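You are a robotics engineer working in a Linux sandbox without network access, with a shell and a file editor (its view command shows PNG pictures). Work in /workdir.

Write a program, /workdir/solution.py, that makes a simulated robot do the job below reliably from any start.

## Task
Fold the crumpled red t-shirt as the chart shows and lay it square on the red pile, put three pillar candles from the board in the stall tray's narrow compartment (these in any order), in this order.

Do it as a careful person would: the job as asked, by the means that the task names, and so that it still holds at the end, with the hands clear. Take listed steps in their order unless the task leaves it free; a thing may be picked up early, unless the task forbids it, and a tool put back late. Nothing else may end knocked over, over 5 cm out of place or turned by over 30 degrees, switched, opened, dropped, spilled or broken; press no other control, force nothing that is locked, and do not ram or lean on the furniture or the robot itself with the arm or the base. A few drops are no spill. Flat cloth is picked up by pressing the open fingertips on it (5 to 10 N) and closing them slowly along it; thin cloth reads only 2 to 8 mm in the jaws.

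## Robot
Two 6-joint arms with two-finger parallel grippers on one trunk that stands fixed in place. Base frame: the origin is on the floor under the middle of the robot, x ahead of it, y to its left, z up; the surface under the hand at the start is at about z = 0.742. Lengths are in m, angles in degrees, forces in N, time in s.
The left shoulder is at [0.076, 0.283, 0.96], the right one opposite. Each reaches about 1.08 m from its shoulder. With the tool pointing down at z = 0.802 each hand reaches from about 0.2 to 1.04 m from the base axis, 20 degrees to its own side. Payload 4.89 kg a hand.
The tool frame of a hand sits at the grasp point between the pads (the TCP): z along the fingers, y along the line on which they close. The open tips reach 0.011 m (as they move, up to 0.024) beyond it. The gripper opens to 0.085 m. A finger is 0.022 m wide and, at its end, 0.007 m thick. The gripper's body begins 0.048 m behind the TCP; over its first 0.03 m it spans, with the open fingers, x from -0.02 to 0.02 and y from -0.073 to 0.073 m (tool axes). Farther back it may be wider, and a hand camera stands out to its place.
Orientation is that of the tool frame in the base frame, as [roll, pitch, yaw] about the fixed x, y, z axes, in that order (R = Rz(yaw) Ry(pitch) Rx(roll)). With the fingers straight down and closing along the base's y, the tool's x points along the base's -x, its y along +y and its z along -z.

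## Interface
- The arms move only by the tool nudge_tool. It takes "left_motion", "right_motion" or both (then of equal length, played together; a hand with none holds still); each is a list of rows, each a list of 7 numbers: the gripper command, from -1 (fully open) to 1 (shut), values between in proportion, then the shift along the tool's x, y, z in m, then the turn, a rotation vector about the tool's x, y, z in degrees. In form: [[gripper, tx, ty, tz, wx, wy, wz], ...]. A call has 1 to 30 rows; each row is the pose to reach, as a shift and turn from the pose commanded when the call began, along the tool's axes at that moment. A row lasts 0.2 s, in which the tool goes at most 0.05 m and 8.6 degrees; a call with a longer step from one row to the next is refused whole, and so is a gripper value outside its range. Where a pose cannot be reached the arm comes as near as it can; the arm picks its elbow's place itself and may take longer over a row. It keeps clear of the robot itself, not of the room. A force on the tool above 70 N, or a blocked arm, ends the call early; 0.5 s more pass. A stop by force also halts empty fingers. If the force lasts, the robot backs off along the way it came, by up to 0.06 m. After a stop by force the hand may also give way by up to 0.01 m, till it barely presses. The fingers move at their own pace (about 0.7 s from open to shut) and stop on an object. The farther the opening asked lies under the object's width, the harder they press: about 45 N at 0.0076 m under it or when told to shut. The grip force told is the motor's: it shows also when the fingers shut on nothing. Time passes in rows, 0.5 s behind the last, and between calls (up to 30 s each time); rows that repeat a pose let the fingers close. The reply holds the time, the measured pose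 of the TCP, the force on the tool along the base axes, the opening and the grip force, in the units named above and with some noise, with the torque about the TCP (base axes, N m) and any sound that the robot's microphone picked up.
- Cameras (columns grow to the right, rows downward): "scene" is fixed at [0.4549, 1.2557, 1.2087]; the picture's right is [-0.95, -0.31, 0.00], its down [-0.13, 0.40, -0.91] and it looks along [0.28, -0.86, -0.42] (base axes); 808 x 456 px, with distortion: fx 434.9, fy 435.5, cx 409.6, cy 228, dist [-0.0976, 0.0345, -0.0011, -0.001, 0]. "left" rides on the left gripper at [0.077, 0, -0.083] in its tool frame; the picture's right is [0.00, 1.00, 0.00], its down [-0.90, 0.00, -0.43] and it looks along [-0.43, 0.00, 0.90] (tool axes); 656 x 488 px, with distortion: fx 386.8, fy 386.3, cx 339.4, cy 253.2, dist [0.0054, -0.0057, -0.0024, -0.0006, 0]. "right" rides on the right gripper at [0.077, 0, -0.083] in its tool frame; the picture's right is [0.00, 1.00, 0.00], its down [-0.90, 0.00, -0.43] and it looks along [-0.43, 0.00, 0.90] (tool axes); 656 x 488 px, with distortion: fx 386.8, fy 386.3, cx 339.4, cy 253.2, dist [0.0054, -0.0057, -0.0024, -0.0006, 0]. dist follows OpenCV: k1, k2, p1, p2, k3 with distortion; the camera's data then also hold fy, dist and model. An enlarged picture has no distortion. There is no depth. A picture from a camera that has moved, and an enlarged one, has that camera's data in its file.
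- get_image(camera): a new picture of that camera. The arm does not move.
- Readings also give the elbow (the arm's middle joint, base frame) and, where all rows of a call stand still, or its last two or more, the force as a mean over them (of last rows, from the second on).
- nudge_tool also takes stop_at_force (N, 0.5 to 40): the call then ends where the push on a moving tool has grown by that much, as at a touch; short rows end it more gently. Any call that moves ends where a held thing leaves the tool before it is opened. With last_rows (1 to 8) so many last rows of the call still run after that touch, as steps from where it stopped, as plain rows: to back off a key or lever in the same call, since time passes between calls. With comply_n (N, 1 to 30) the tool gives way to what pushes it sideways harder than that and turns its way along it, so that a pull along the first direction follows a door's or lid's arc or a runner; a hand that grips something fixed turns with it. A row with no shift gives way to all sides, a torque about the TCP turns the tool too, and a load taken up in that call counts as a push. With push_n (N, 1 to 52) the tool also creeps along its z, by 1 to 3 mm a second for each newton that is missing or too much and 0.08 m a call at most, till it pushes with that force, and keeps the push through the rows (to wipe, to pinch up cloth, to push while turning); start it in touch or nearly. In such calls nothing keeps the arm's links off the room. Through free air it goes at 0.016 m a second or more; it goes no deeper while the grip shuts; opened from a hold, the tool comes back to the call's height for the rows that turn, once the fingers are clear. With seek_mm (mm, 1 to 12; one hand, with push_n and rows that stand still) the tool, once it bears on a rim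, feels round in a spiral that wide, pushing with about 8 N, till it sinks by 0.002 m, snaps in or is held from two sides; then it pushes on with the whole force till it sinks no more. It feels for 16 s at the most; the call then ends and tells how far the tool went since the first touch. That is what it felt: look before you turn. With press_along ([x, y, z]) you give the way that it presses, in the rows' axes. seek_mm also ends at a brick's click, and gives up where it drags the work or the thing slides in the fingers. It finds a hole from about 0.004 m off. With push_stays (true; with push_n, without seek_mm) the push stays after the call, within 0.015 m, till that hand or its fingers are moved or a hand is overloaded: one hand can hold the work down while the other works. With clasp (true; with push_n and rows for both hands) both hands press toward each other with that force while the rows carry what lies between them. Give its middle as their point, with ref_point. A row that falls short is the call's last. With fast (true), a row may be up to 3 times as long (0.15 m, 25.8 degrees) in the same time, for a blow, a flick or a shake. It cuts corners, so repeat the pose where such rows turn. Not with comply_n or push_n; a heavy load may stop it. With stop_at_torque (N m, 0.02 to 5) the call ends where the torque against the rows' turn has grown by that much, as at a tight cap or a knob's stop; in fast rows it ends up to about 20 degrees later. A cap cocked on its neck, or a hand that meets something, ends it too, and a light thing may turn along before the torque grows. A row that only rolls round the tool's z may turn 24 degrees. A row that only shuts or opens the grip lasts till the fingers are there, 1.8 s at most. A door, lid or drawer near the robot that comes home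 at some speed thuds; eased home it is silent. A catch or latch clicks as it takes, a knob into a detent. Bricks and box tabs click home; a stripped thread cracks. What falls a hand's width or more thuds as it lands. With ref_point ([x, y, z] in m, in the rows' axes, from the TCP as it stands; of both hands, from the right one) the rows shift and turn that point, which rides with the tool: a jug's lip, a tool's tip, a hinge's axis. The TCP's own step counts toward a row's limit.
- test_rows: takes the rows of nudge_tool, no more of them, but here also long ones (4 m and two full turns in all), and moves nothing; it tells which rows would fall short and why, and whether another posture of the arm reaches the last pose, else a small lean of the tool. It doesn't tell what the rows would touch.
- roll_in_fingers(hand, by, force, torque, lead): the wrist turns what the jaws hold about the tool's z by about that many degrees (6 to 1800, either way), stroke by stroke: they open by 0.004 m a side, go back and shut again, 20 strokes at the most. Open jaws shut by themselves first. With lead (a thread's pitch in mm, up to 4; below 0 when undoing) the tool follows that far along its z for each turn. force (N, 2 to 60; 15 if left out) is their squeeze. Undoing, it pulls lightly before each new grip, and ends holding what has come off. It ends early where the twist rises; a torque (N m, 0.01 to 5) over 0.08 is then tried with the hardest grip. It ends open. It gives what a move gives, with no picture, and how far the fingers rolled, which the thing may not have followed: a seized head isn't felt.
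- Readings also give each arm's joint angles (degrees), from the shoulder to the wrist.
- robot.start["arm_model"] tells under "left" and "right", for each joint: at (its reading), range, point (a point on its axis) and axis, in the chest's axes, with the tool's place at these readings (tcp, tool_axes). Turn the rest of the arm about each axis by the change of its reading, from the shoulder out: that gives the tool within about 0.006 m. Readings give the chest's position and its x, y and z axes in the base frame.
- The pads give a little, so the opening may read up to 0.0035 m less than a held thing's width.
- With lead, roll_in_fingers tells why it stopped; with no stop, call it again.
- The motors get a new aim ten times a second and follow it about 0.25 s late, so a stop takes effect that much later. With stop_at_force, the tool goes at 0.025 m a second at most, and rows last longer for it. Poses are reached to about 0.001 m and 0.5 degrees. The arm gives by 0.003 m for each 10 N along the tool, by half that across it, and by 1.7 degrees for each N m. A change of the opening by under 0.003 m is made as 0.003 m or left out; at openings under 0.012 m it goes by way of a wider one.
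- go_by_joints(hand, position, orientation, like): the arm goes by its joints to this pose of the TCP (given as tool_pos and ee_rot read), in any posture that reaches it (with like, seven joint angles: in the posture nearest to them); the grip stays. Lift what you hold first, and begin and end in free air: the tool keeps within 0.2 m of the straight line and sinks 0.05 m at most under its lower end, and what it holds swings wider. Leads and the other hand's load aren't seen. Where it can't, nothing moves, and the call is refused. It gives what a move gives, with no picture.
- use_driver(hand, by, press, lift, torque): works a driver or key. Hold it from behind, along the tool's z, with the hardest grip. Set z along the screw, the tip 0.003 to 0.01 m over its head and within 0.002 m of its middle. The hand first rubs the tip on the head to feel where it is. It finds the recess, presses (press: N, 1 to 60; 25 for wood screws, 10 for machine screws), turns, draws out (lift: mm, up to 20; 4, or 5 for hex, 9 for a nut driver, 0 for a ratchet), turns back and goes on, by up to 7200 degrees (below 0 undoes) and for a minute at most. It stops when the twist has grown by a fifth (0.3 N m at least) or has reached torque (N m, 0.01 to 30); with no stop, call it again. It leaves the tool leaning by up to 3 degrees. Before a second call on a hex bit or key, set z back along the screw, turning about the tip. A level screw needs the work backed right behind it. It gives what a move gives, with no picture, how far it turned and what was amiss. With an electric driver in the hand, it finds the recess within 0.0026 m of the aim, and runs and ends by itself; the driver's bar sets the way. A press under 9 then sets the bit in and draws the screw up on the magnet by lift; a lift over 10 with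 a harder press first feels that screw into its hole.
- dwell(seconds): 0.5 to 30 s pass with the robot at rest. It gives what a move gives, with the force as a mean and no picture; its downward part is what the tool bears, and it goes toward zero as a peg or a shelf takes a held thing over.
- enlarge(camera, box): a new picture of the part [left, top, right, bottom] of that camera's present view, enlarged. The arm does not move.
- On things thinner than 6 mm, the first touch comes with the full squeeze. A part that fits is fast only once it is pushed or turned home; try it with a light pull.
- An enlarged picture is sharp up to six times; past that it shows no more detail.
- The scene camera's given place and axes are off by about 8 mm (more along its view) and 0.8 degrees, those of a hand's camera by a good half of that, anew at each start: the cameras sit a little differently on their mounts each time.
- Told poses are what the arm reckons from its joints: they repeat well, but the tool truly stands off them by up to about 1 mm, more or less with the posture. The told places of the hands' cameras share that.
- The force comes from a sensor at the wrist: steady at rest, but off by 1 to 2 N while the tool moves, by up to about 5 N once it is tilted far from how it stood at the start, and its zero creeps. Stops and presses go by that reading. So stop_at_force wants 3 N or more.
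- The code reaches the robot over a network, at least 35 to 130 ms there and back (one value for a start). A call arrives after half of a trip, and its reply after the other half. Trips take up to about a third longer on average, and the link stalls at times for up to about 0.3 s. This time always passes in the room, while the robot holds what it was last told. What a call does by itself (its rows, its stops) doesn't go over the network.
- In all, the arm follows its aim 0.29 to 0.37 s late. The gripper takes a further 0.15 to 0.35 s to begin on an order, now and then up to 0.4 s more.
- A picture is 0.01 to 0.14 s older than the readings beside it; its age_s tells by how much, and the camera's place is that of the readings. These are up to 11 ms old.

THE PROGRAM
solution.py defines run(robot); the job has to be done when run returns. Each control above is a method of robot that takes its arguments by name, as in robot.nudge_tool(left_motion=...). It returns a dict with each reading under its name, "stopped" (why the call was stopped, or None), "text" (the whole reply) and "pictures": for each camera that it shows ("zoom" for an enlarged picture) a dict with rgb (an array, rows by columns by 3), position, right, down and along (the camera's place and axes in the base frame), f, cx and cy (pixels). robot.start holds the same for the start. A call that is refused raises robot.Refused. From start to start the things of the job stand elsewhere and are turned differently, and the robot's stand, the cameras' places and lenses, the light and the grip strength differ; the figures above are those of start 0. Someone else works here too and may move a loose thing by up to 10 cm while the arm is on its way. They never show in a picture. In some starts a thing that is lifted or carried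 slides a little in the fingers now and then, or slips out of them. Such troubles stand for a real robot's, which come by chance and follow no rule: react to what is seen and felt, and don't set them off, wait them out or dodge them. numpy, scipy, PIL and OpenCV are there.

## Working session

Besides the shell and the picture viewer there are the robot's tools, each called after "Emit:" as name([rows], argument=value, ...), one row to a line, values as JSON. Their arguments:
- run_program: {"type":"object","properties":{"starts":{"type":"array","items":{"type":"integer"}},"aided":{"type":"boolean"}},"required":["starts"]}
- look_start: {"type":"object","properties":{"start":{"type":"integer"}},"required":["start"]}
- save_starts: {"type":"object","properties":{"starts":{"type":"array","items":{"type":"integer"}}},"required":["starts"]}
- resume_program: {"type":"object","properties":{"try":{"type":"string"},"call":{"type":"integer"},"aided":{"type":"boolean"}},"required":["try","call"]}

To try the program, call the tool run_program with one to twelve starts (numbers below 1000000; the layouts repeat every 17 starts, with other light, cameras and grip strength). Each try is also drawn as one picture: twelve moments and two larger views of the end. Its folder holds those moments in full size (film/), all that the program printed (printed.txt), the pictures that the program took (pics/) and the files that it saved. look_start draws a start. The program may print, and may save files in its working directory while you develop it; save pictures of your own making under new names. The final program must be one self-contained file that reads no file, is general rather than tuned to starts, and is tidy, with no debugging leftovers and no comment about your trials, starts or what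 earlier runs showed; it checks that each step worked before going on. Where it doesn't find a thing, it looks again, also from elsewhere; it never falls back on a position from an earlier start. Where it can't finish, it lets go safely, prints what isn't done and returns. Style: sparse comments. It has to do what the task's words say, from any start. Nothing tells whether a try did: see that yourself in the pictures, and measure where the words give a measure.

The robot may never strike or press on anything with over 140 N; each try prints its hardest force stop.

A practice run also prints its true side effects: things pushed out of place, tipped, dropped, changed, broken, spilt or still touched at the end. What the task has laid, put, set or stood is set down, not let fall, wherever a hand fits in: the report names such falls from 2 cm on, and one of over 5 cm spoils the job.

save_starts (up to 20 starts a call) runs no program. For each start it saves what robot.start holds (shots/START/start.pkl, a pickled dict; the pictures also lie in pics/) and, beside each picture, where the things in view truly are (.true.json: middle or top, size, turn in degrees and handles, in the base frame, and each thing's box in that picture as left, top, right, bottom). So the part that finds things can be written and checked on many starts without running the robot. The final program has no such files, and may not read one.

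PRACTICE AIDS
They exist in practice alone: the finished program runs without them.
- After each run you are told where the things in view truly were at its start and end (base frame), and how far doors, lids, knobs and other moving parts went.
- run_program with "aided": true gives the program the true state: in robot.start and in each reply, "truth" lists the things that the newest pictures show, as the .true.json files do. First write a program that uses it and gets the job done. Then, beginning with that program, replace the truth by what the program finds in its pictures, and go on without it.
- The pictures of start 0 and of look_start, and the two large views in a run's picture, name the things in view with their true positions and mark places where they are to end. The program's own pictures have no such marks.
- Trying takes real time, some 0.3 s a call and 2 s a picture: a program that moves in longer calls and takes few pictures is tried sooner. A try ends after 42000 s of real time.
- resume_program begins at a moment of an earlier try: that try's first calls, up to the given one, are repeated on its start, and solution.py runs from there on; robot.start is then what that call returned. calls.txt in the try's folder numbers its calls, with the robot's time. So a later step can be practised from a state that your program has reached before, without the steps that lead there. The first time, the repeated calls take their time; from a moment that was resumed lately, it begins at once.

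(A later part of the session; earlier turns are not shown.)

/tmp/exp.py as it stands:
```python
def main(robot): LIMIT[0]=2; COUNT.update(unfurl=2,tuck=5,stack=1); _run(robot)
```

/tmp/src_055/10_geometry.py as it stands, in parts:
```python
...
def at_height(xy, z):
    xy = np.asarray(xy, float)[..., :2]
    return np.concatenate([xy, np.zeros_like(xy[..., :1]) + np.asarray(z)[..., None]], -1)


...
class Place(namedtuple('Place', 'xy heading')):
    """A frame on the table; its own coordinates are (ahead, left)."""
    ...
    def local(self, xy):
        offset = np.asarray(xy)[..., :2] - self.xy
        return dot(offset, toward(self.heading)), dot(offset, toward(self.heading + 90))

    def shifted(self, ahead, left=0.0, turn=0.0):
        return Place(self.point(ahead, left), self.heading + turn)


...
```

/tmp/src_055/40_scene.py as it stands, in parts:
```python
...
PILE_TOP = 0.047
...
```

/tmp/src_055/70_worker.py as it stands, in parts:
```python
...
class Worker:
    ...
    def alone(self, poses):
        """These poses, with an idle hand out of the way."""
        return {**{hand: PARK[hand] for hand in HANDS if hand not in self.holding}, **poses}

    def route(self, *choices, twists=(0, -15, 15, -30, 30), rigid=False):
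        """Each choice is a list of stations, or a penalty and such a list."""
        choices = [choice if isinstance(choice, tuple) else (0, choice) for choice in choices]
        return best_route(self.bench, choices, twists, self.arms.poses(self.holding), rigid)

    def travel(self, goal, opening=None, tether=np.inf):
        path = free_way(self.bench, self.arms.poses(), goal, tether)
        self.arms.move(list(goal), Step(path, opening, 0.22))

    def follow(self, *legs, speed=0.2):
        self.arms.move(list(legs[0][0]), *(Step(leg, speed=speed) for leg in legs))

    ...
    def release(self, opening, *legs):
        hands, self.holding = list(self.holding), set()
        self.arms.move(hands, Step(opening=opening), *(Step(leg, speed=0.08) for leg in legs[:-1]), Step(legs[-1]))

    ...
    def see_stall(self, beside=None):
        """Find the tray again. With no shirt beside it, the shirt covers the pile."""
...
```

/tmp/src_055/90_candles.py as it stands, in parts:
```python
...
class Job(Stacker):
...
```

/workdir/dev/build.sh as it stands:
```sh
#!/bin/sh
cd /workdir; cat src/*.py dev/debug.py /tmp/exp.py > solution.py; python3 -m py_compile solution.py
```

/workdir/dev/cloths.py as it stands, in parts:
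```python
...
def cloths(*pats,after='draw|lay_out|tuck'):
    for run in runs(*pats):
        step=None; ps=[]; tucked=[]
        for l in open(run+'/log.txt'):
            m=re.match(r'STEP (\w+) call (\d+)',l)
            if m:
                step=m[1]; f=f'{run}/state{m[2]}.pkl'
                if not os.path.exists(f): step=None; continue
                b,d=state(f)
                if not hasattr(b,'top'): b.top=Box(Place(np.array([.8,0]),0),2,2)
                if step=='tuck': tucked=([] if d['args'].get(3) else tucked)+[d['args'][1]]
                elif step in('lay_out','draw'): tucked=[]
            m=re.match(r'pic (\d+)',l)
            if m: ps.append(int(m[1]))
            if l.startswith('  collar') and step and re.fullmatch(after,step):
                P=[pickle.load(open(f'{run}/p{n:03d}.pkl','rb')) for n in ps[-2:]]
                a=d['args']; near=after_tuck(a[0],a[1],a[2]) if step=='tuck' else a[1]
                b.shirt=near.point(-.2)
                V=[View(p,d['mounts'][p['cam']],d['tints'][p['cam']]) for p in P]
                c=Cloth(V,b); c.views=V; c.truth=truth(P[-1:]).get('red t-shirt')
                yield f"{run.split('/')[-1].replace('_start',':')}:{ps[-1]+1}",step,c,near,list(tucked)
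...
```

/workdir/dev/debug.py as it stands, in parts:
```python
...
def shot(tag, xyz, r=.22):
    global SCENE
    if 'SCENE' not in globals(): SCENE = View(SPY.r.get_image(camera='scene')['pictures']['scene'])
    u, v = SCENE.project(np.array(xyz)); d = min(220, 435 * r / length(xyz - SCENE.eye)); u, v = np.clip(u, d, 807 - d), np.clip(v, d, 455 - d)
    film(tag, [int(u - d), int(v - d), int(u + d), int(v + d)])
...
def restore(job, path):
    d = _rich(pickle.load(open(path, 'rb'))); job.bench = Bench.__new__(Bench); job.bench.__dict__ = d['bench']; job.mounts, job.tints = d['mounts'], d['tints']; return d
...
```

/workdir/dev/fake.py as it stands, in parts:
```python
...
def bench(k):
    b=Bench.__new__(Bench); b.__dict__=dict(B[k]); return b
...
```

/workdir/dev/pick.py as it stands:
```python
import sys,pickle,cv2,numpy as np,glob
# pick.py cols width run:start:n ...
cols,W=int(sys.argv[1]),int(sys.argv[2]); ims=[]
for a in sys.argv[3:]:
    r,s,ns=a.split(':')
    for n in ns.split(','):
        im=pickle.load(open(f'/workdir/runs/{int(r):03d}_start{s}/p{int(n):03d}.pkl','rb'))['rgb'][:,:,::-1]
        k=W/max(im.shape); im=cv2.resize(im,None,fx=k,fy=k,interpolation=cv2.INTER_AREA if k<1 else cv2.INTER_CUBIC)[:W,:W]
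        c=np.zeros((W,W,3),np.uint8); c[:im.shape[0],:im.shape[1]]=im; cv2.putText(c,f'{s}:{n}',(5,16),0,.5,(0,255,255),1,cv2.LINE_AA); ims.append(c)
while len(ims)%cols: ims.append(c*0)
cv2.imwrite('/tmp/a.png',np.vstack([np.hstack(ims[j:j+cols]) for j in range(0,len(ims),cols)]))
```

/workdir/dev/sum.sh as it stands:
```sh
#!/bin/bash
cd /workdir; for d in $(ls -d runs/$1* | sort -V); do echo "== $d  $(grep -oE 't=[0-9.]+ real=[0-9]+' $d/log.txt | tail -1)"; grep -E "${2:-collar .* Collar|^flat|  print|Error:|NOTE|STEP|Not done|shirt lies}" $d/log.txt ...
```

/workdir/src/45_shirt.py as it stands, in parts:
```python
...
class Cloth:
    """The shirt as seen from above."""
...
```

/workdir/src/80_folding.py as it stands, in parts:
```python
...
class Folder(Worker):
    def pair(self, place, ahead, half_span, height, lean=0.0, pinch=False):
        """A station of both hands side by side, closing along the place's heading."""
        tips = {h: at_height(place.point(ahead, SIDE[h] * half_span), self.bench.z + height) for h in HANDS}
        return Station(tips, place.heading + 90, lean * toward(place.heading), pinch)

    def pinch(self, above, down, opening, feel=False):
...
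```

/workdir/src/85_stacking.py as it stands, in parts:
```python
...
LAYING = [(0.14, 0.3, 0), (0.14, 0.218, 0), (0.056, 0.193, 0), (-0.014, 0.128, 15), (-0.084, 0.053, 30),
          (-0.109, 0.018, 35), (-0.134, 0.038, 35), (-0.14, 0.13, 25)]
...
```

```bash
cd /workdir; ASP=1 python3 dev/sheet.py 059 9 213 ortho; W=130 dev/sum.sh 059 'STEP|NOTE|expected collar|^packet|Error:' | sed -E 's/ Place\(xy=\(/ /g; s/\), heading=//g'
```

```text
== runs/059_start136  t=236.4 real=1617
STEP unfurl call 21 t=52.5
NOTE stopped in row 1 (left hand): the held thing left the tool; the commanded pose is now the measured one ['place_shirt', 'fold_
STEP unfurl call 48 t=136.5
STEP draw call 63 t=186.8 left [0.876, 0.334](-9.763))
NOTE a pose was not reached ['place_shirt', 'fold_sides', 'spread', 'traced', 'unfurl', 'traced', 'draw', 'follow', 'move'] t=204.
STEP unfurl call 74 t=236.4
RuntimeError: enough unfurl
== runs/059_start137  t=401.9 real=2371
STEP unfurl call 21 t=46.8
STEP draw call 35 t=90.2 right [0.836, 0.011](-9.633))
  expected collar -9.5 [-0.047 -0.007] 5
STEP lay_out call 43 t=112.7 [0.878, 0.039](1.246))
  expected collar -10.2 [0.009 0.   ] -2
STEP tuck call 60 t=154.8 [0.888, 0.043](0.490)) -1 True
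STEP tuck call 71 t=195.7 [0.892, 0.011](-0.726)) 1 False
STEP stack call 82 t=226.7 [0.895, 0.028](-0.509)) [0.726, 0.03 ](2.017))
STEP slide_tray call 84 t=229.6 [0.579, 0.297](-0.509))
STEP carry call 93 t=244.9 [0.658, 0.03 ](-0.509)) [0.607, 0.299](-0.599)) 0.047
STEP square_up call 101 t=272.6
packet [-0.016 -0.005] -3.4 ext [ 0.142 -0.121  0.131 -0.11 ]
packet true [(-126, 94), (-127, -97), (114, -100), (106, 110), (105, 55), (123, -63), (19, 4), (43, -15)] high 63
STEP drag call 103 t=276.9 [0.593, 0.291](-4.295)) [0.609, 0.296](-0.916))
packet [-0.007 -0.004] -2.4 ext [ 0.132 -0.128  0.128 -0.113]
packet true [(-123, 94), (-118, -97), (114, -101), (106, 110), (106, 56), (122, -65), (18, 3), (46, -14)] high 57
STEP drag call 110 t=290.3 [0.602, 0.293](-3.120)) [0.61 , 0.296](-0.689))
packet [-0.005 -0.003] -1.8 ext [ 0.129 -0.128  0.126 -0.113]
packet true [(-122, 94), (-117, -98), (115, -101), (108, 111), (107, 56), (124, -64), (21, 3), (48, -13)] high 56
STEP slide_tray call 117 t=303.2 [0.62 , 0.408](4.775))
STEP stock_candles call 126 t=318.9
== runs/059_start141  t=607.6 real=3469
STEP unfurl call 21 t=47.2
STEP draw call 35 t=89.3 right [0.906, 0.075](-26.926))
  expected collar -10.1 [-0.025 -0.021] -1
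STEP lay_out call 43 t=115.2 [ 0.93 , -0.111](-47.797))
NOTE the cloth is not in the fingers ['place_shirt', 'fold_sides', 'spread', 'traced', 'lay_out', 'check_hold'] t=140.0
STEP unfurl call 57 t=166.8
STEP draw call 70 t=212.8 right [0.906, 0.075](-26.926))
  expected collar 0.8 [-0.231 -0.188] -76
STEP lay_out call 78 t=236.9 [ 0.93 , -0.111](-47.797))
  expected collar -9.6 [0.    0.002] 4
STEP tuck call 91 t=277.8 [ 0.939, -0.116](-50.533)) -1 True
STEP tuck call 102 t=330.2 [ 0.882, -0.155](-49.483)) 1 False
STEP stack call 113 t=364.9 [ 0.908, -0.137](-48.586)) [ 0.795, -0.018](-48.769))
STEP slide_tray call 115 t=369.1 [0.871, 0.279](-48.586))
STEP carry call 124 t=385.5 [0.751, 0.041](-48.586)) [0.892, 0.259](-48.092)) 0.047
STEP square_up call 132 t=413.0
packet [-0.013  0.004] 2.3 ext [ 0.136 -0.122  0.111 -0.114]
packet true [(-124, -91), (93, -100), (105, 117), (-128, 82), (114, 91), (111, -31), (17, 39), (30, -21)] high 38
STEP drag call 134 t=418.1 [0.892, 0.271](-44.918)) [0.898, 0.258](-47.170))
packet [-0.006  0.002] 1.1 ext [ 0.129 -0.121  0.115 -0.111]
packet true [(-121, -91), (94, -103), (104, 117), (-125, 80), (112, 91), (110, -34), (19, 37), (33, -23)] high 34
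STEP drag call 141 t=431.6 [0.896, 0.263](-46.142)) [0.898, 0.258](-47.238))
packet [-0.005  0.001] 1.0 ext [ 0.129 -0.121  0.116 -0.11 ]
packet true [(-121, -92), (94, -102), (104, 118), (-125, 79), (112, 91), (111, -33), (19, 37), (34, -22)] high 34
STEP slide_tray call 148 t=446.1 [1.086, 0.413](-50.806))
STEP stock_candles call 157 t=461.8
NOTE no more candles were found ['traced', 'stock_candles', 'loose_candle'] t=578.8
STEP stock_candles call 214 t=578.8
NOTE no more candles were found ['traced', 'stock_candles', 'loose_candle'] t=607.6
RuntimeError: too many setbacks
== runs/059_start144  t=184.7 real=1410
STEP unfurl call 21 t=50.5
STEP draw call 34 t=91.8 left [0.719, 0.402](-16.451))
  expected collar 13.5 None None
STEP unfurl call 42 t=116.3
STEP draw call 56 t=157.1 left [0.719, 0.402](-16.451))
  expected collar 23.8 None None
STEP unfurl call 64 t=184.7
RuntimeError: enough unfurl
```

View /tmp/a.png

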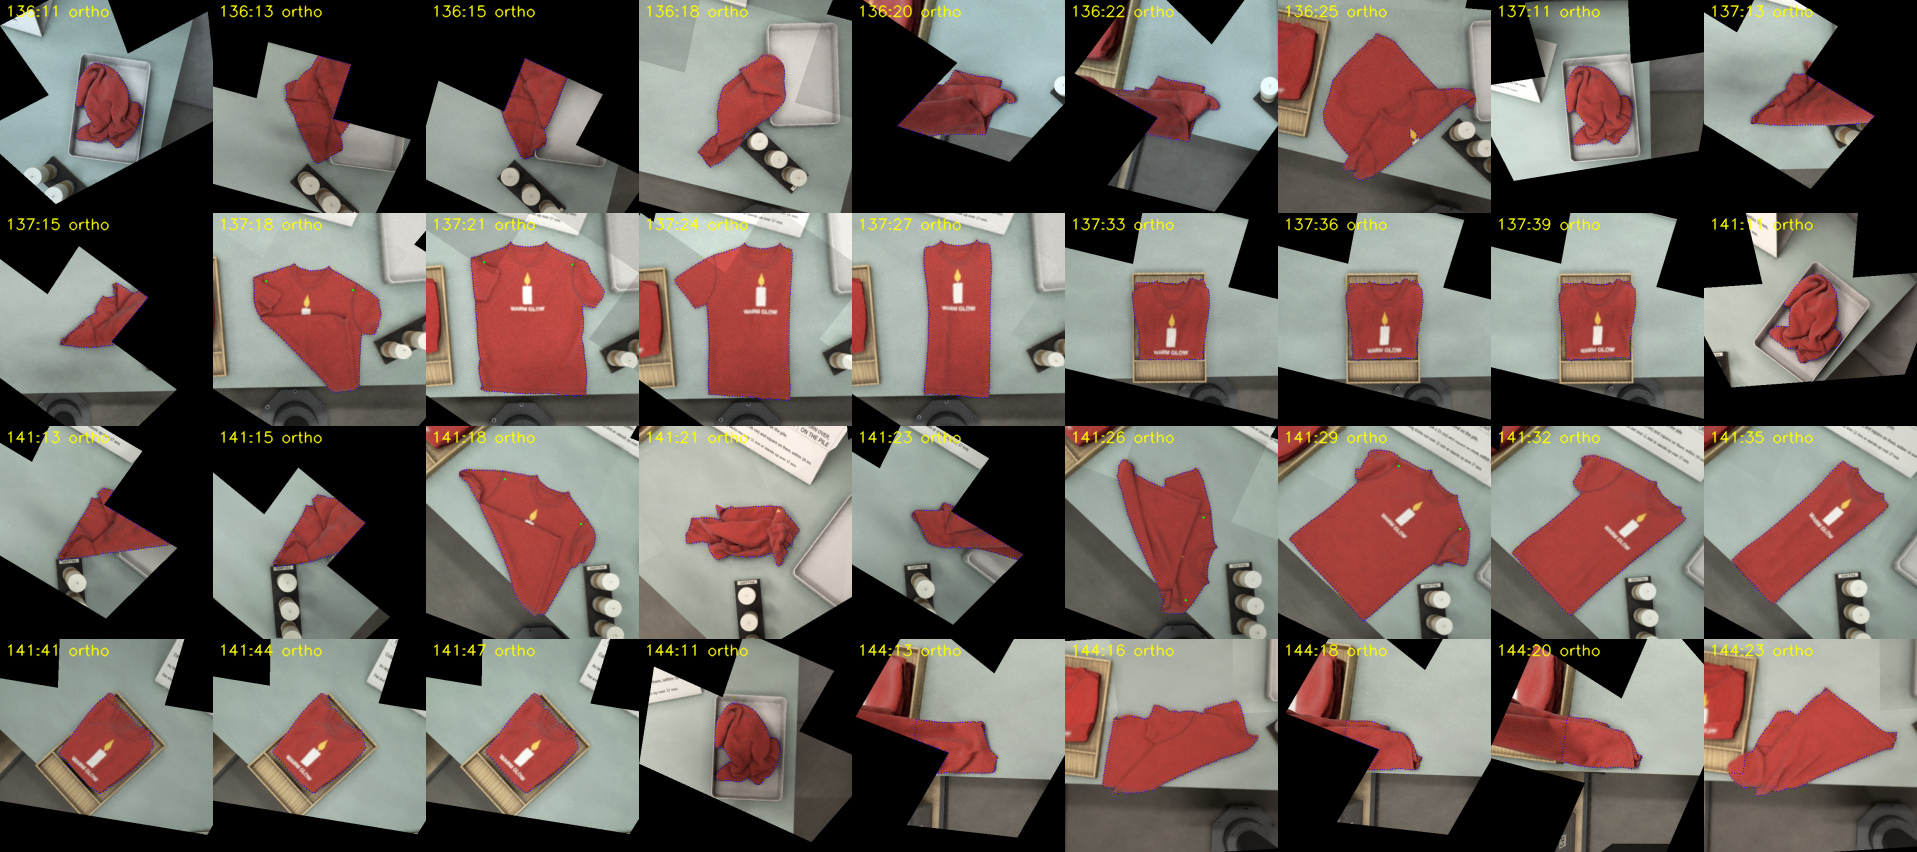

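```bash
cd /workdir && cat > dev/log.sh <<'E'
#!/bin/bash
# log.sh RUN from_t to_t
python3 - "$@" <<'P'
import sys,re,glob
r=glob.glob('/workdir/runs/'+sys.argv[1].replace(':','_start'))[0]; a,b=map(float,sys.argv[2:4]); t=0
for l in open(r+'/log.txt'):
    m=re.search(r't=([\d.]+)',l)
    if m: t=float(m[1])
    if a<=t<=b and not l.startswith('pic') and (len(sys.argv)<5 or re.search(sys.argv[4],l)):
        l=re.sub(r' real=\d+|np.float64|array|,','',l); l=re.sub(r'(?<!w=)(\d\.\d{3})\d+',r'\1',l); print(re.sub(' +',' ',l).strip()[:250])
P
E
chmod +x dev/log.sh; dev/log.sh 059:141 462 560 'candle|NOTE' | grep -v overlook; echo; dev/log.sh 059:141 115 141; python3 dev/pick.py 4 480 59:137:31,37 59:141:39,45
```

```text
[stock_candles/move_candle/travel] t=477.4 l: p=[0.572 -0.068 0.905] F=[-0.8 1.2 0.7] w=0.0853 r: p=[0.37 -0.479 1.175] F=[-0.4 0.3 0.2] w=0.0853
[move_candle/grasp/follow] t=480.4 l: p=[0.573 -0.070 0.801] F=[0.3 1.4 0.7] w=0.0853
[stock_candles/move_candle/grasp] t=482.5 l: p=[0.573 -0.070 0.801] F=[0.47 1.43 0.79] w=0.0473
[stock_candles/move_candle/follow] t=488.5 l: p=[1.058 0.571 0.822] F=[-1.0 -0.5 -1.2] w=0.0473
[stock_candles/move_candle] t=491.1 l: p=[1.059 0.570 0.799] F=[-0.3 0.4 1.3] w=0.0473 stopped in row 10 (left hand): the force on the tool changed by as much as was asked; the commanded pose now lies on the row's line as far along as t
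[stock_candles/move_candle/release] t=493.1 l: p=[1.060 0.570 0.885] F=[-0.8 -0.5 1.0] w=0.0623
[stock_candles/move_candle/travel] t=509.0 l: p=[0.500 -0.074 0.903] F=[0.9 0.4 -0.6] w=0.0853 r: p=[0.368 -0.480 1.174] F=[-0.2 -0.2 0.1] w=0.0853
[move_candle/grasp/follow] t=511.2 l: p=[0.505 -0.075 0.802] F=[-0.5 0.1 0.2] w=0.0853
[stock_candles/move_candle/grasp] t=513.3 l: p=[0.505 -0.075 0.802] F=[-0.44 0.37 0.29] w=0.0473
[stock_candles/move_candle/follow] t=519.1 l: p=[1.006 0.52 0.821] F=[-0.3 0.2 -1.6] w=0.0473
[stock_candles/move_candle] t=521.9 l: p=[1.004 0.522 0.799] F=[-0.3 0.3 -0.4] w=0.0473 stopped in row 11 (left hand): the force on the tool changed by as much as was asked; the commanded pose now lies on the row's line as far along as t
[stock_candles/move_candle/release] t=523.8 l: p=[1.003 0.521 0.885] F=[0.5 -0.4 -0.4] w=0.0623
[stock_candles/move_candle/travel] t=537.7 l: p=[0.429 -0.083 0.906] F=[0.1 0.7 0.0] w=0.0853 r: p=[0.370 -0.479 1.173] F=[-0.1 -0.2 0.7] w=0.0853
[move_candle/grasp/follow] t=539.9 l: p=[0.431 -0.081 0.800] F=[-0.3 0.3 -0.6] w=0.0853
[stock_candles/move_candle/grasp] t=541.8 l: p=[0.431 -0.081 0.801] F=[-0.08 0.45 -0.45] w=0.0473
[stock_candles/move_candle/follow] t=546.8 l: p=[0.948 0.475 0.819] F=[0.6 1.2 -1.1] w=0.0473
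[stock_candles/move_candle] t=548.3 l: p=[0.948 0.475 0.814] F=[0.4 0.7 0.6] w=0.0473 stopped in row 4 (left hand): the force on the tool changed by as much as was asked; the commanded pose now lies on the row's line as far along as th
[stock_candles/move_candle/release] t=550.0 l: p=[0.946 0.476 0.884] F=[0.3 0.7 -1.2] w=0.0623

[see_cloth/overlook/travel] t=115.2 l: p=[0.747 0.154 1.228] F=[-0.3 -0.9 -0.6] w=0.0853 r: p=[0.370 -0.480 1.173] F=[-0.3 0.0 -0.2] w=0.0853
collar 0.4 Collar(place=Place(xy=([0.873 0.067]) heading=(-28.068)) grips=([[ 0.889 0.216]
[ 0.75 -0.021]]) spots=([[-0.062 0.14 ]
[-0.062 -0.14 ]]))
expected collar -10.1 [-0.025 -0.021] -1
STEP lay_out call 43 t=115.2 Place(xy=([ 0.93 -0.111]) heading=(-47.797))
route l: yaw -120 leans [0 0 10 20 10 30 30 30 20] r: yaw 60 leans [0 0 0 10 0 30 30 30 20]
[lay_out/pinch/travel] t=124.2 l: p=[0.889 0.218 0.834] F=[1.0 0.0 -0.8] w=0.0304 r: p=[0.749 -0.019 0.836] F=[-0.1 0.1 -0.4] w=0.0299
[lay_out/pinch/follow] t=126.2 l: p=[0.890 0.218 0.767] F=[-0.8 0.5 -0.5] w=0.0304 r: p=[0.750 -0.017 0.767] F=[-0.4 -0.5 0.5] w=0.0299
[spread/lay_out/pinch] t=127.5 l: p=[0.890 0.218 0.766] F=[-1.34 0.0 4.75] w=0.0307 r: p=[0.750 -0.018 0.766] F=[-0.98 -0.99 5.23] w=0.0299
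[spread/lay_out/pinch] t=133.5 l: p=[0.890 0.219 0.767] F=[0.24 -0.56 6.05] w=0.0049 r: p=[0.750 -0.017 0.767] F=[-0.21 1.01 6.33] w=0.0043
[spread/lay_out/follow] t=137.4 l: p=[0.793 0.244 1.310] F=[-0.7 -0.1 0.2] w=0.0041 r: p=[0.591 0.054 1.310] F=[0.6 0.4 -1.1] w=0.0041
[fold_sides/spread/lay_out] t=140.0 l: p=[0.808 0.260 1.312] F=[-1.2 -1.2 0.6] w=0.0 r: p=[0.575 0.039 1.312] F=[0.5 0.2 -1.5] w=0.0041 stopped in row 10 (left hand): the held thing left the tool; the commanded pose is now the measured one
NOTE the cloth is not in the fingers ['place_shirt' 'fold_sides' 'spread' 'traced' 'lay_out' 'check_hold'] t=140.0
```

View /tmp/a.png

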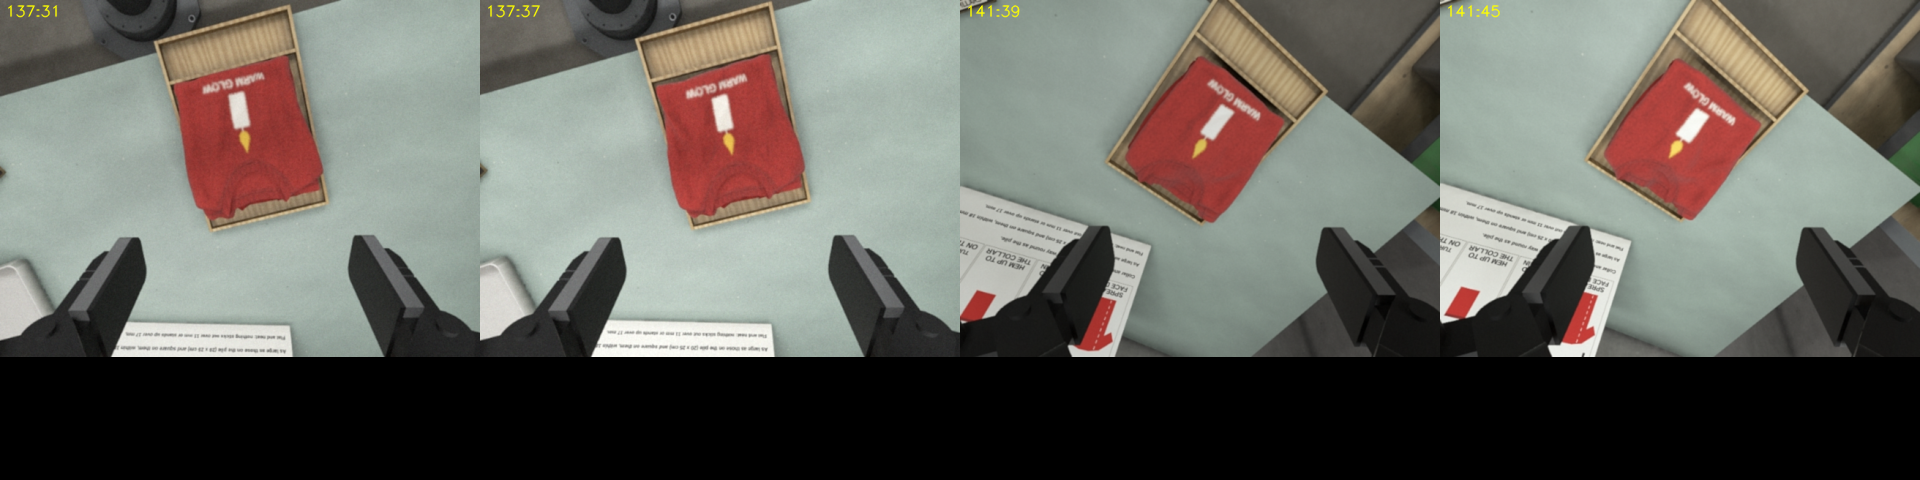

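```bash
cd /workdir && dev/log.sh 059:137 112 146 lay_out;  dev/log.sh 059:137 244 273; dev/log.sh 059:141 385.5 413; ASP=.62 python3 dev/sheet.py 059 3 640 packet
```

```text
STEP lay_out call 43 t=112.7 Place(xy=([0.878 0.039]) heading=(1.246))
[lay_out/pinch/travel] t=119.0 l: p=[0.741 0.151 0.836] F=[-0.6 -0.2 0.3] w=0.03 r: p=[0.713 -0.118 0.837] F=[0.0 -0.4 0.3] w=0.0304
[lay_out/pinch/follow] t=120.2 l: p=[0.740 0.152 0.771] F=[-0.5 -0.3 1.6] w=0.03 r: p=[0.714 -0.117 0.769] F=[0.3 -0.1 0.4] w=0.0304
[spread/lay_out/pinch] t=121.5 l: p=[0.741 0.152 0.770] F=[-0.27 -0.4 4.2] w=0.03 r: p=[0.714 -0.117 0.768] F=[-0.43 -0.78 4.75] w=0.0304
[spread/lay_out/pinch] t=127.5 l: p=[0.740 0.152 0.771] F=[-1.36 0.26 6.13] w=0.0015 r: p=[0.714 -0.117 0.768] F=[-0.23 -0.42 6.06] w=0.0041
[spread/lay_out/pinch] t=130.9 l: p=[0.740 0.152 0.798] F=[-0.9 0.8 -0.2] w=0.0384
[lay_out/pinch/follow] t=131.9 l: p=[0.740 0.152 0.770] F=[-0.4 0.5 1.2] w=0.0384
[spread/lay_out/pinch] t=133.2 l: p=[0.741 0.152 0.769] F=[-0.33 0.59 4.26] w=0.0388
[spread/lay_out/pinch] t=135.0 l: p=[0.741 0.152 0.771] F=[-1.65 0.21 7.01] w=0.0052
[spread/lay_out/follow] t=139.0 l: p=[0.524 0.168 1.314] F=[-0.7 -0.2 -1.0] w=0.0048 r: p=[0.532 -0.104 1.315] F=[-0.3 0.0 -0.4] w=0.0036
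[fold_sides/spread/lay_out] t=141.1 l: p=[0.525 0.180 1.316] F=[-0.9 -2.7 -0.5] w=0.0048 r: p=[0.532 -0.117 1.316] F=[0.4 2.7 -0.1] w=0.0041 stopped in row 8 (right hand): the force on the tool changed by as much as was asked; the commanded pose now 
[spread/lay_out/follow] t=142.9 l: p=[0.375 0.166 1.236] F=[-0.8 -0.8 -0.3] w=0.0048 r: p=[0.381 -0.111 1.237] F=[0.4 0.3 0.0] w=0.0036
[see_stall/overlook/travel] t=244.9 l: p=[0.631 0.284 1.203] F=[-1.2 0.2 0.2] w=0.0853 r: p=[0.370 -0.480 1.173] F=[0.1 0.1 0.1] w=0.0853
STEP carry call 93 t=244.9 Place(xy=([0.658 0.03 ]) heading=(-0.509)) Place(xy=([0.607 0.299]) heading=(-0.599)) 0.047
route l: yaw -91 leans [0 0 0 0 0 0 0 0 10 20 20 20 10] r: yaw 89 leans [20 20 20 20 22 28 22 22 28 36 45 45 36]
[carry/pinch/travel] t=253.3 l: p=[0.656 0.088 0.837] F=[-0.2 0.1 0.9] w=0.0463 r: p=[0.658 -0.034 0.837] F=[-0.4 -0.2 -0.8] w=0.0463
[carry/pinch/follow] t=254.7 l: p=[0.657 0.087 0.774] F=[-0.7 0.5 0.0] w=0.0463 r: p=[0.657 -0.034 0.777] F=[0.1 0.0 -0.7] w=0.0463
[stack/carry/pinch] t=256.0 l: p=[0.658 0.087 0.769] F=[-0.95 0.25 2.35] w=0.0463 r: p=[0.658 -0.032 0.770] F=[-0.08 -0.09 0.23] w=0.0463
[stack/carry/pinch] t=258.8 l: p=[0.658 0.087 0.771] F=[-2.16 0.67 6.67] w=0.0064 r: p=[0.657 -0.031 0.772] F=[-0.47 0.05 6.07] w=0.0071
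[stack/carry/follow] t=261.9 l: p=[0.660 0.087 1.114] F=[-0.6 0.3 -1.4] w=0.0064 r: p=[0.658 -0.034 1.111] F=[-0.1 0.3 -1.4] w=0.0069
[stack/carry/follow] t=265.1 l: p=[0.747 0.354 1.113] F=[-0.5 0.1 -0.3] w=0.0064 r: p=[0.739 0.232 1.110] F=[-1.0 1.3 -1.5] w=0.0069
[stack/carry/follow] t=269.9 l: p=[0.491 0.356 0.830] F=[0.2 1.1 -0.2] w=0.0064 r: p=[0.483 0.234 0.825] F=[-1.1 3.3 -1.2] w=0.0064
[stack/carry/release] t=272.6 l: p=[0.462 0.357 0.943] F=[-0.6 0.6 -0.9] w=0.0204 r: p=[0.454 0.235 0.939] F=[-0.8 2.6 -1.6] w=0.0196
STEP square_up call 101 t=272.6
[see_stall/overlook/travel] t=385.5 l: p=[0.804 0.289 1.2] F=[-0.5 0.7 -0.9] w=0.0853 r: p=[0.37 -0.479 1.174] F=[-1.0 -0.2 0.3] w=0.0853
STEP carry call 124 t=385.5 Place(xy=([0.751 0.041]) heading=(-48.586)) Place(xy=([0.892 0.259]) heading=(-48.092)) 0.047
route l: yaw -139 leans [0 0 0 14 22 36 28 22 32 41 41 41 32] r: yaw 41 leans [20 10 20 30 40 50 40 40 32 36 36 36 32]
[carry/pinch/travel] t=393.7 l: p=[0.794 0.078 0.834] F=[-0.6 -0.1 -0.3] w=0.0464 r: p=[0.698 -0.000 0.830] F=[1.0 0.8 -0.1] w=0.0464
[carry/pinch/follow] t=394.9 l: p=[0.794 0.078 0.772] F=[0.1 0.5 -0.4] w=0.0464 r: p=[0.706 -0.0 0.774] F=[0.9 0.6 0.3] w=0.0464
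[stack/carry/pinch] t=396.2 l: p=[0.794 0.078 0.766] F=[0.67 0.53 1.8] w=0.0467 r: p=[0.707 0.000 0.767] F=[0.3 0.12 1.37] w=0.0464
[stack/carry/pinch] t=399.2 l: p=[0.794 0.078 0.769] F=[-0.43 -0.32 6.14] w=0.0075 r: p=[0.707 0.001 0.770] F=[0.1 0.01 6.18] w=0.0072
[stack/carry/follow] t=402.3 l: p=[0.795 0.078 1.110] F=[0.6 1.5 -1.2] w=0.0075 r: p=[0.702 -0.001 1.109] F=[1.1 0.1 -1.2] w=0.0067
[stack/carry/follow] t=405.1 l: p=[1.014 0.196 1.106] F=[-0.8 -0.9 -0.7] w=0.0072 r: p=[0.929 0.104 1.104] F=[3.7 0.0 -2.5] w=0.0067
[stack/carry/follow] t=409.8 l: p=[0.849 0.387 0.824] F=[-1.0 -1.1 1.3] w=0.0072 r: p=[0.763 0.299 0.826] F=[1.7 0.4 -1.4] w=0.0064
[stack/carry/release] t=413.0 l: p=[0.829 0.408 0.937] F=[-1.3 -0.7 1.0] w=0.02 r: p=[0.744 0.320 0.938] F=[2.0 0.8 -1.8] w=0.0197
STEP square_up call 132 t=413.0
```

View /tmp/a.png

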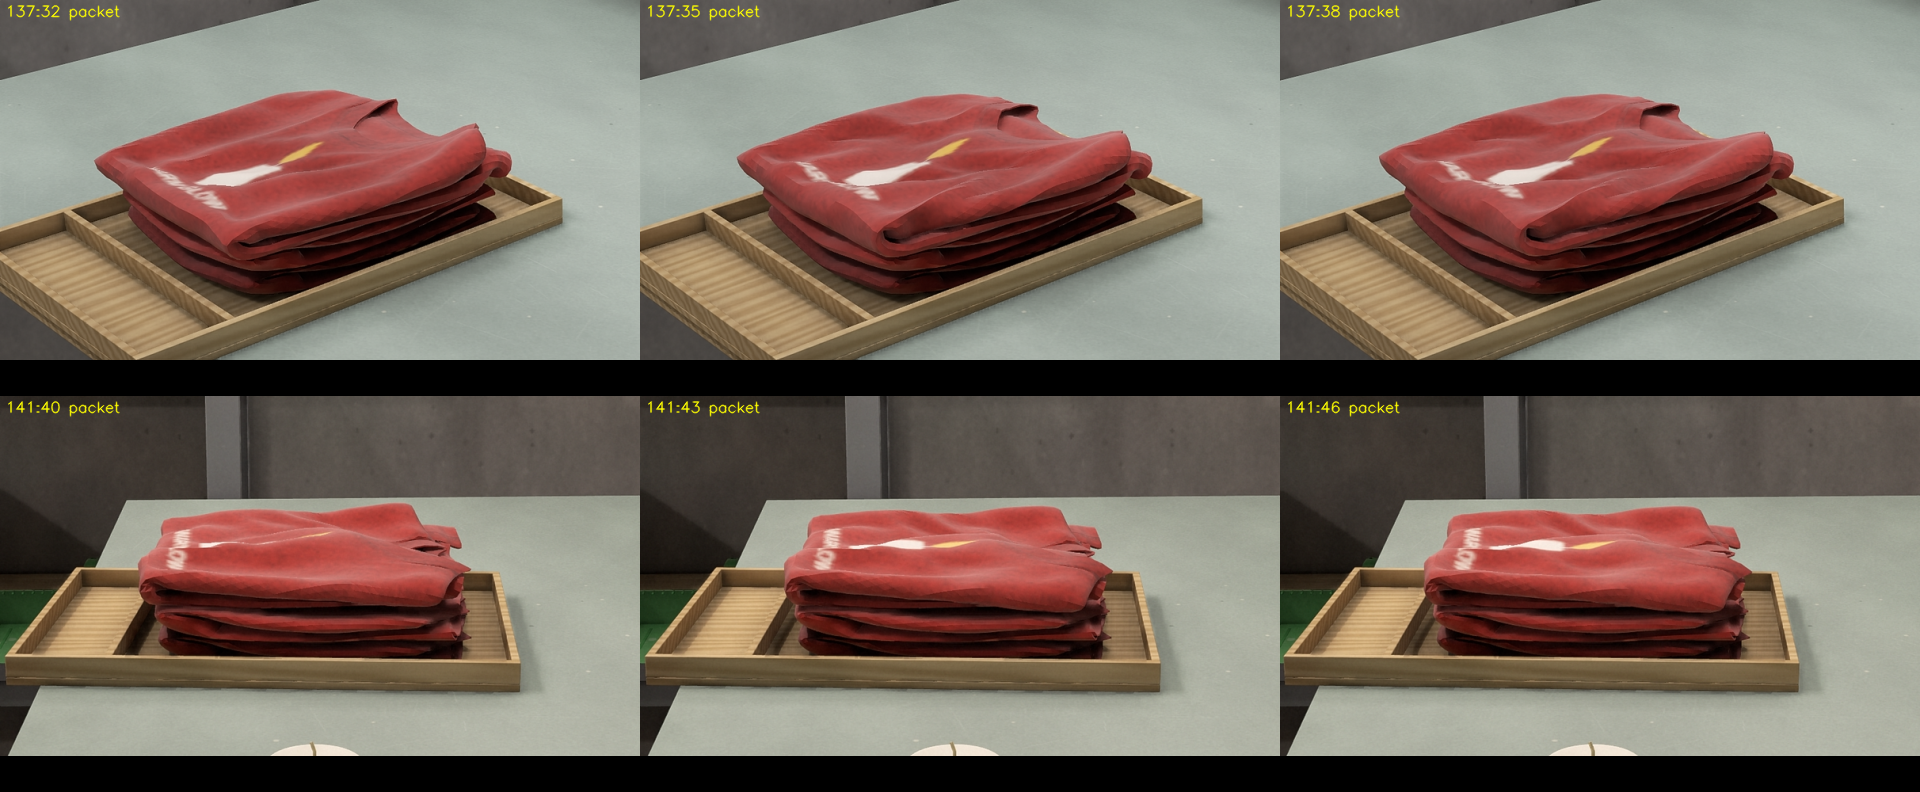

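```bash
cd /workdir && cat > /tmp/carry.py <<'E'
def measure(self,tag,pile=None):
    pile=pile or self.bench.stall.pile.place; z=self.bench.z
    shot(tag,at_height(pile.xy,z+.05),.16)
    T={t['name']:t for t in SPY.r.get_image(camera='scene')['truth']}; t=T['red t-shirt']
    print('M',tag,[(round(1000*a),round(1000*b)) for k in ('corners','own_corners') for a,b in zip(*pile.local(np.array(t[k])))],'z',[round(1000*(c[2]-z-PILE_TOP)) for c in t['own_corners']],'high %d'%(1000*(t['top_z']-z-PILE_TOP)),'mid %d'%(1000*(t['centre'][2]-z-PILE_TOP)))
def carry(self, start, goal, surface, G=.057, LAY=LAYING, op=.046, sp=.12, film=False):
    over = goal.shifted(LAY[0][0])
    stations = [self.pair(start, 0, G, 0.07), self.pair(start, 0, G, 0.004, pinch=True)]
    stations += [self.pair(Place(xy, heading), 0, G, 0.35) for xy, heading in zip(np.linspace(start.xy, over.xy, 3, False), np.linspace(start.heading, over.heading, 3, False))]
    stations += [self.pair(goal, ahead, G, surface + height, lean) for ahead, height, lean in LAY]
    above, down, lift, *lay, clear, up = self.route(stations, twists=(0, -15, 15))
    self.pinch(above, down, op); z=self.bench.z
    self.follow(lift, speed=0.15)
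    self.follow(*lay[:3], speed=0.15)
    if film:
        for i,l in enumerate(lay[3:]):
            measure(self,'lay%d'%i); self.follow(l,speed=sp)
    else: self.follow(*lay[3:], speed=sp)
    self.release(0.02, clear, up)
def pats(self,pile,spots,op=.04,low=.014):
    st=[self.pair(pile,a,half,PILE_TOP+h) for a,half in spots for h in (.07,low,.07)]
    legs=self.route(st,twists=[0])
    self.travel(self.alone(legs[0][-1]),op)
    for i in range(len(spots)):
        self.follow(*legs[3*i:3*i+2],speed=.08); self.follow(legs[3*i+2],speed=.1); measure(self,'pat%d'%i)
def side_pat(self, pile, inner=.098):
    st=[self.pair(pile,.055,half,PILE_TOP+h) for half,h in ((.15,.06),(.15,0),(.12,0),(inner,.003),(.13,.003),(.13,.1))]
    above,down,*push,up=self.route(st,twists=[0])
    self.travel(self.alone(above[-1]),.05); self.follow(down); self.follow(*push[:2],speed=.04)
    self.follow(push[2],up,speed=.1)
def begin(robot,path):
    j=Job(robot); d=restore(j,'/workdir/runs/'+path+'.pkl'); return j,list(d['args'].values())
E
cat /tmp/carry.py - > /tmp/exp.py <<'E'
def main(robot):
    j,a=begin(robot,'059_start137/state93')
    measure(j,'strip',a[0].shifted(.119))
    carry(j,*a,film=True); measure(j,'laid')
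    pats(j,a[1],[(-.03,.07),(.025,.075),(.07,.075)])
E
dev/build.sh
```

```text
(no output)
```

Emit:
resume_program(try="059_start137", call=93, aided=true)

```text
start 137: the program ran to its end; ended at 290 s after 40 calls; force stops 0; side effects: stall tray was pushed out of place; picture: runs/060_start137/film.png
truly, at the start (base frame, m): red t-shirt middle [0.905, -0.288, 0.769], its own corners (two of the hem, then the upper outer ends) [[0.886, -0.367, 0.748], [0.795, -0.22, 0.748], [0.925, -0.222, 0.748], [0.92, -0.308, 0.747]], the middle of its top edge [0.926, -0.219, 0.748], 19% lying open; pillar candle middle [0.529, -0.227, 0.789], turned 27.0 degrees; stall tray's narrow compartment top [0.476, 0.395, 0.748], turned -85.0 degrees; pillar candle middle [0.562, -0.291, 0.789], turned 27.0 degrees; pillar candle middle [0.595, -0.355, 0.789], turned 27.0 degrees; board middle [0.566, -0.299, 0.747], turned 27.0 degrees
truly, at the end (base frame, m): red t-shirt middle [0.595, 0.293, 0.801], its own corners (two of the hem, then the upper outer ends) [[0.719, 0.357, 0.798], [0.732, 0.228, 0.794], [0.628, 0.303, 0.795], [0.651, 0.28, 0.805]], the middle of its top edge [0.708, 0.282, 0.801], 29% lying open; pillar candle middle [0.529, -0.227, 0.789], turned 27.0 degrees; stall tray's narrow compartment top [0.434, 0.299, 0.748], turned -90.0 degrees; pillar candle middle [0.562, -0.291, 0.789], turned 27.0 degrees; pillar candle middle [0.595, -0.355, 0.789], turned 27.0 degrees; folded red t-shirt middle [0.609, 0.3, 0.78], turned -89.0 degrees; folded red t-shirt middle [0.615, 0.302, 0.759], turned -90.0 degrees; stall tray middle [0.578, 0.3, 0.754], turned -90.0 degrees; folding chart middle [1.059, 0.063, 0.875], turned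 -105.0 degrees
```

```bash
cd /workdir; grep -E '^M|Error|CRASH' runs/060*/log.txt; ASP=.57 python3 dev/sheet.py 060 4 480
```

```text
M strip [(-363, 103), (-369, -98), (95, -95), (90, 106), (-366, 49), (-370, -26), (0, 19), (11, -39)] z [-46, -47, -46, -37] high -22 mid -40
M lay0 [(111, 98), (105, -92), (204, -104), (192, 89), (127, 51), (147, -58), (129, 3), (160, -19)] z [68, 54, 156, 147] high 317 mid 197
M lay1 [(112, 98), (105, -99), (202, -101), (193, 90), (125, 52), (142, -65), (127, 3), (158, -18)] z [-8, -27, 75, 65] high 235 mid 116
M lay2 [(47, 96), (42, -96), (140, -105), (126, 97), (128, 53), (138, -69), (62, 1), (92, -20)] z [0, -16, 49, 43] high 210 mid 94
M lay3 [(-18, 94), (-25, -96), (127, -110), (123, 101), (126, 57), (139, -70), (42, 3), (73, -18)] z [1, -4, 5, 14] high 146 mid 49
M lay4 [(-98, -94), (127, -101), (122, 99), (-88, 92), (123, 59), (133, -72), (35, 3), (60, -18)] z [4, 2, 5, 15] high 71 mid 18
M laid [(-122, 92), (-126, -98), (114, -107), (106, 111), (111, 59), (125, -71), (21, 5), (44, -18)] z [8, 8, 5, 16] high 38 mid 11
M pat0 [(-123, 92), (-126, -99), (114, -107), (106, 111), (111, 59), (125, -71), (21, 5), (44, -18)] z [8, 8, 5, 16] high 39 mid 11
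M pat1 [(-123, 92), (-126, -99), (114, -107), (106, 111), (111, 59), (125, -71), (21, 5), (44, -18)] z [8, 9, 5, 16] high 39 mid 10
M pat2 [(-123, 92), (-126, -99), (114, -106), (106, 111), (111, 59), (125, -69), (21, 5), (44, -18)] z [8, 4, 5, 15] high 30 mid 10
```

View /tmp/a.png

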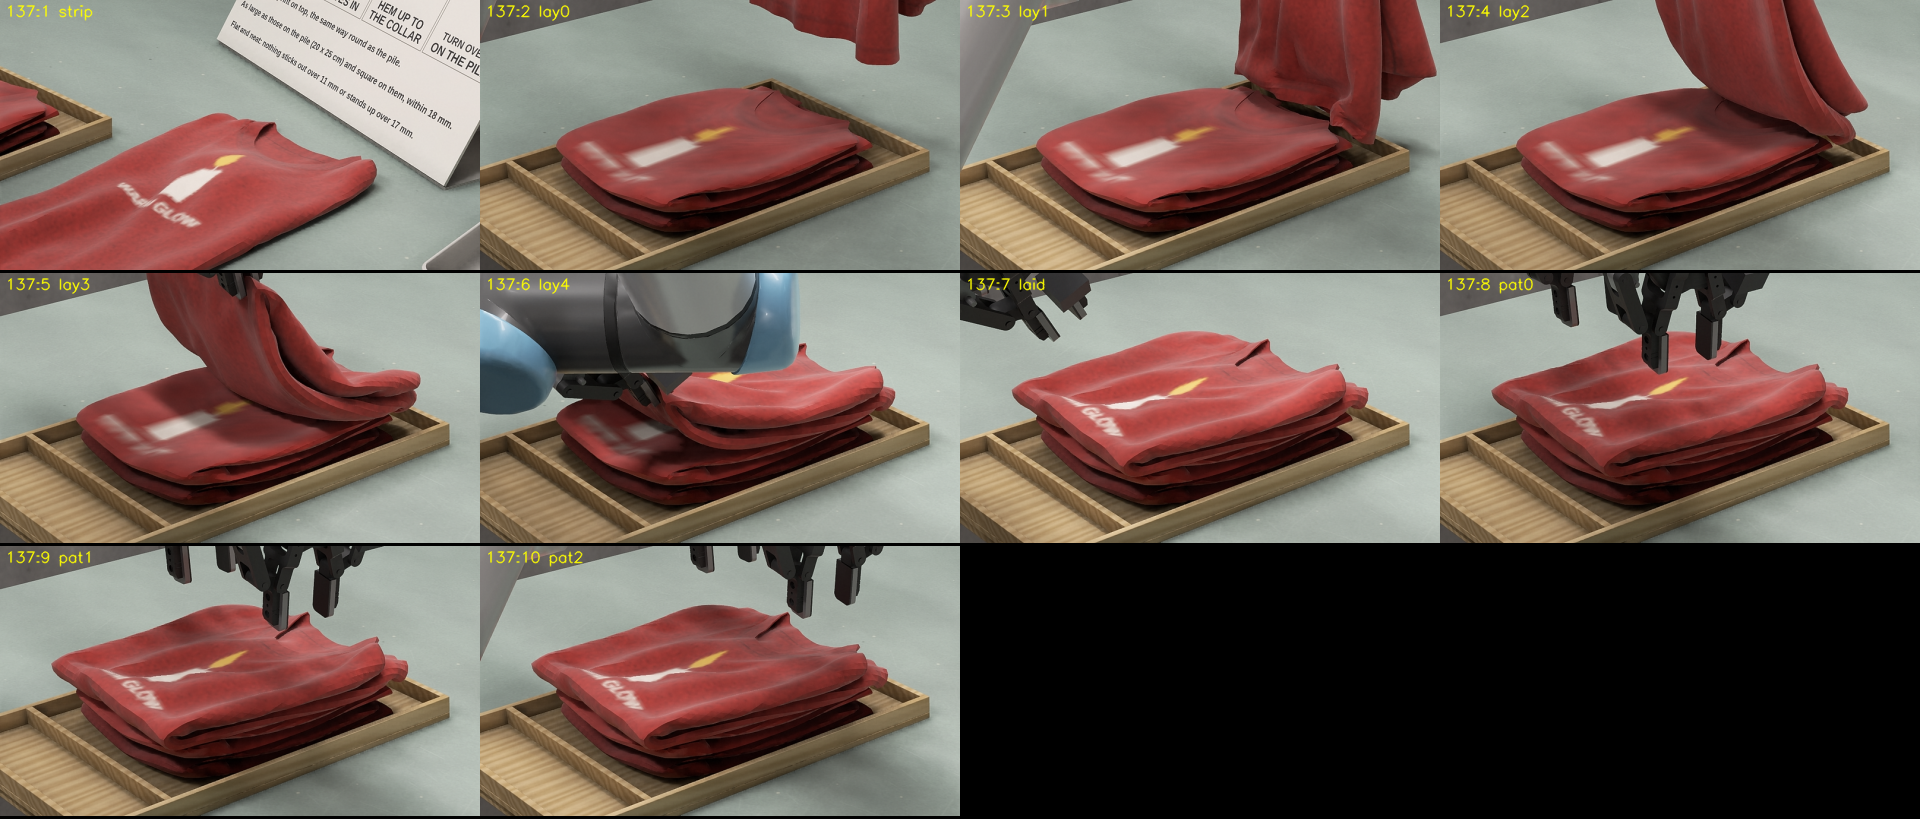

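```bash
cd /workdir && cat /tmp/carry.py - > /tmp/exp.py <<'E'
def main(robot):
    j,a=begin(robot,'059_start137/state93')
    carry(j,*a,sp=.05); measure(j,'laid')
    side_pat(j,a[1].shifted(.015),.088); measure(j,'side')
    pats(j,a[1],[(.07,.08),(.075,.055)],low=.009)
    Cloth([j.see_stall()],j.bench,True)
E
dev/build.sh
```

```text
(no output)
```

Emit:
resume_program(try="059_start137", call=93, aided=true)

```text
start 137: the program ran to its end; ended at 301 s after 29 calls; force stops 0; side effects: stall tray was pushed out of place; picture: runs/061_start137/film.png
truly, at the start (base frame, m): red t-shirt middle [0.905, -0.288, 0.769], its own corners (two of the hem, then the upper outer ends) [[0.886, -0.367, 0.748], [0.795, -0.22, 0.748], [0.925, -0.222, 0.748], [0.92, -0.308, 0.747]], the middle of its top edge [0.926, -0.219, 0.748], 19% lying open; pillar candle middle [0.529, -0.227, 0.789], turned 27.0 degrees; stall tray's narrow compartment top [0.476, 0.395, 0.748], turned -85.0 degrees; pillar candle middle [0.562, -0.291, 0.789], turned 27.0 degrees; pillar candle middle [0.595, -0.355, 0.789], turned 27.0 degrees; board middle [0.566, -0.299, 0.747], turned 27.0 degrees
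truly, at the end (base frame, m): red t-shirt middle [0.596, 0.294, 0.801], its own corners (two of the hem, then the upper outer ends) [[0.717, 0.348, 0.801], [0.733, 0.242, 0.795], [0.627, 0.303, 0.795], [0.649, 0.277, 0.806]], the middle of its top edge [0.706, 0.288, 0.803], 28% lying open; pillar candle middle [0.529, -0.227, 0.789], turned 27.0 degrees; stall tray's narrow compartment top [0.434, 0.299, 0.748], turned -90.0 degrees; pillar candle middle [0.562, -0.291, 0.789], turned 27.0 degrees; pillar candle middle [0.595, -0.355, 0.789], turned 27.0 degrees; folded red t-shirt middle [0.609, 0.3, 0.78], turned -89.0 degrees; folded red t-shirt middle [0.615, 0.302, 0.759], turned -90.0 degrees
```

```bash
cd /workdir; grep -E '^M|Error|CRASH' runs/061*/log.txt; dev/log.sh 061:137 0 999 'pats/follow' | cut -c1-150; ASP=.7 python3 dev/sheet.py 061 5 384 'laid|side|pat|ortho'
```

```text
M laid [(-123, 93), (-126, -96), (116, -104), (106, 106), (109, 55), (126, -65), (22, 5), (42, -22)] z [15, 12, 5, 18] high 37 mid 11
M side [(-122, 95), (-123, -99), (116, -100), (107, 88), (109, 48), (126, -55), (21, 5), (41, -21)] z [14, 7, 5, 16] high 36 mid 11
M pat0 [(-122, 95), (-123, -99), (117, -102), (107, 91), (109, 50), (126, -55), (20, 5), (41, -21)] z [14, 9, 5, 16] high 30 mid 10
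M pat1 [(-122, 95), (-123, -99), (117, -102), (107, 91), (109, 50), (126, -55), (20, 5), (42, -21)] z [11, 5, 5, 16] high 30 mid 10
[main/pats/follow] t=290.5 l: p=[0.678 0.377 0.824] F=[-0.9 0.7 2.7] w=0.0405 r: p=[0.676 0.213 0.824] F=[0.7 -0.1 1.4] w=0.0405
[main/pats/follow] t=291.9 l: p=[0.678 0.377 0.883] F=[-0.8 -0.3 -0.2] w=0.0405 r: p=[0.675 0.214 0.882] F=[-0.4 0.0 -0.7] w=0.0405
[main/pats/follow] t=294.4 l: p=[0.683 0.353 0.823] F=[-0.9 -0.7 1.2] w=0.0405 r: p=[0.682 0.235 0.823] F=[-0.1 0.6 1.7] w=0.0405
[main/pats/follow] t=295.9 l: p=[0.682 0.352 0.884] F=[-0.8 0.0 0.2] w=0.0405 r: p=[0.681 0.234 0.881] F=[-0.1 0.5 -1.4] w=0.0405
```

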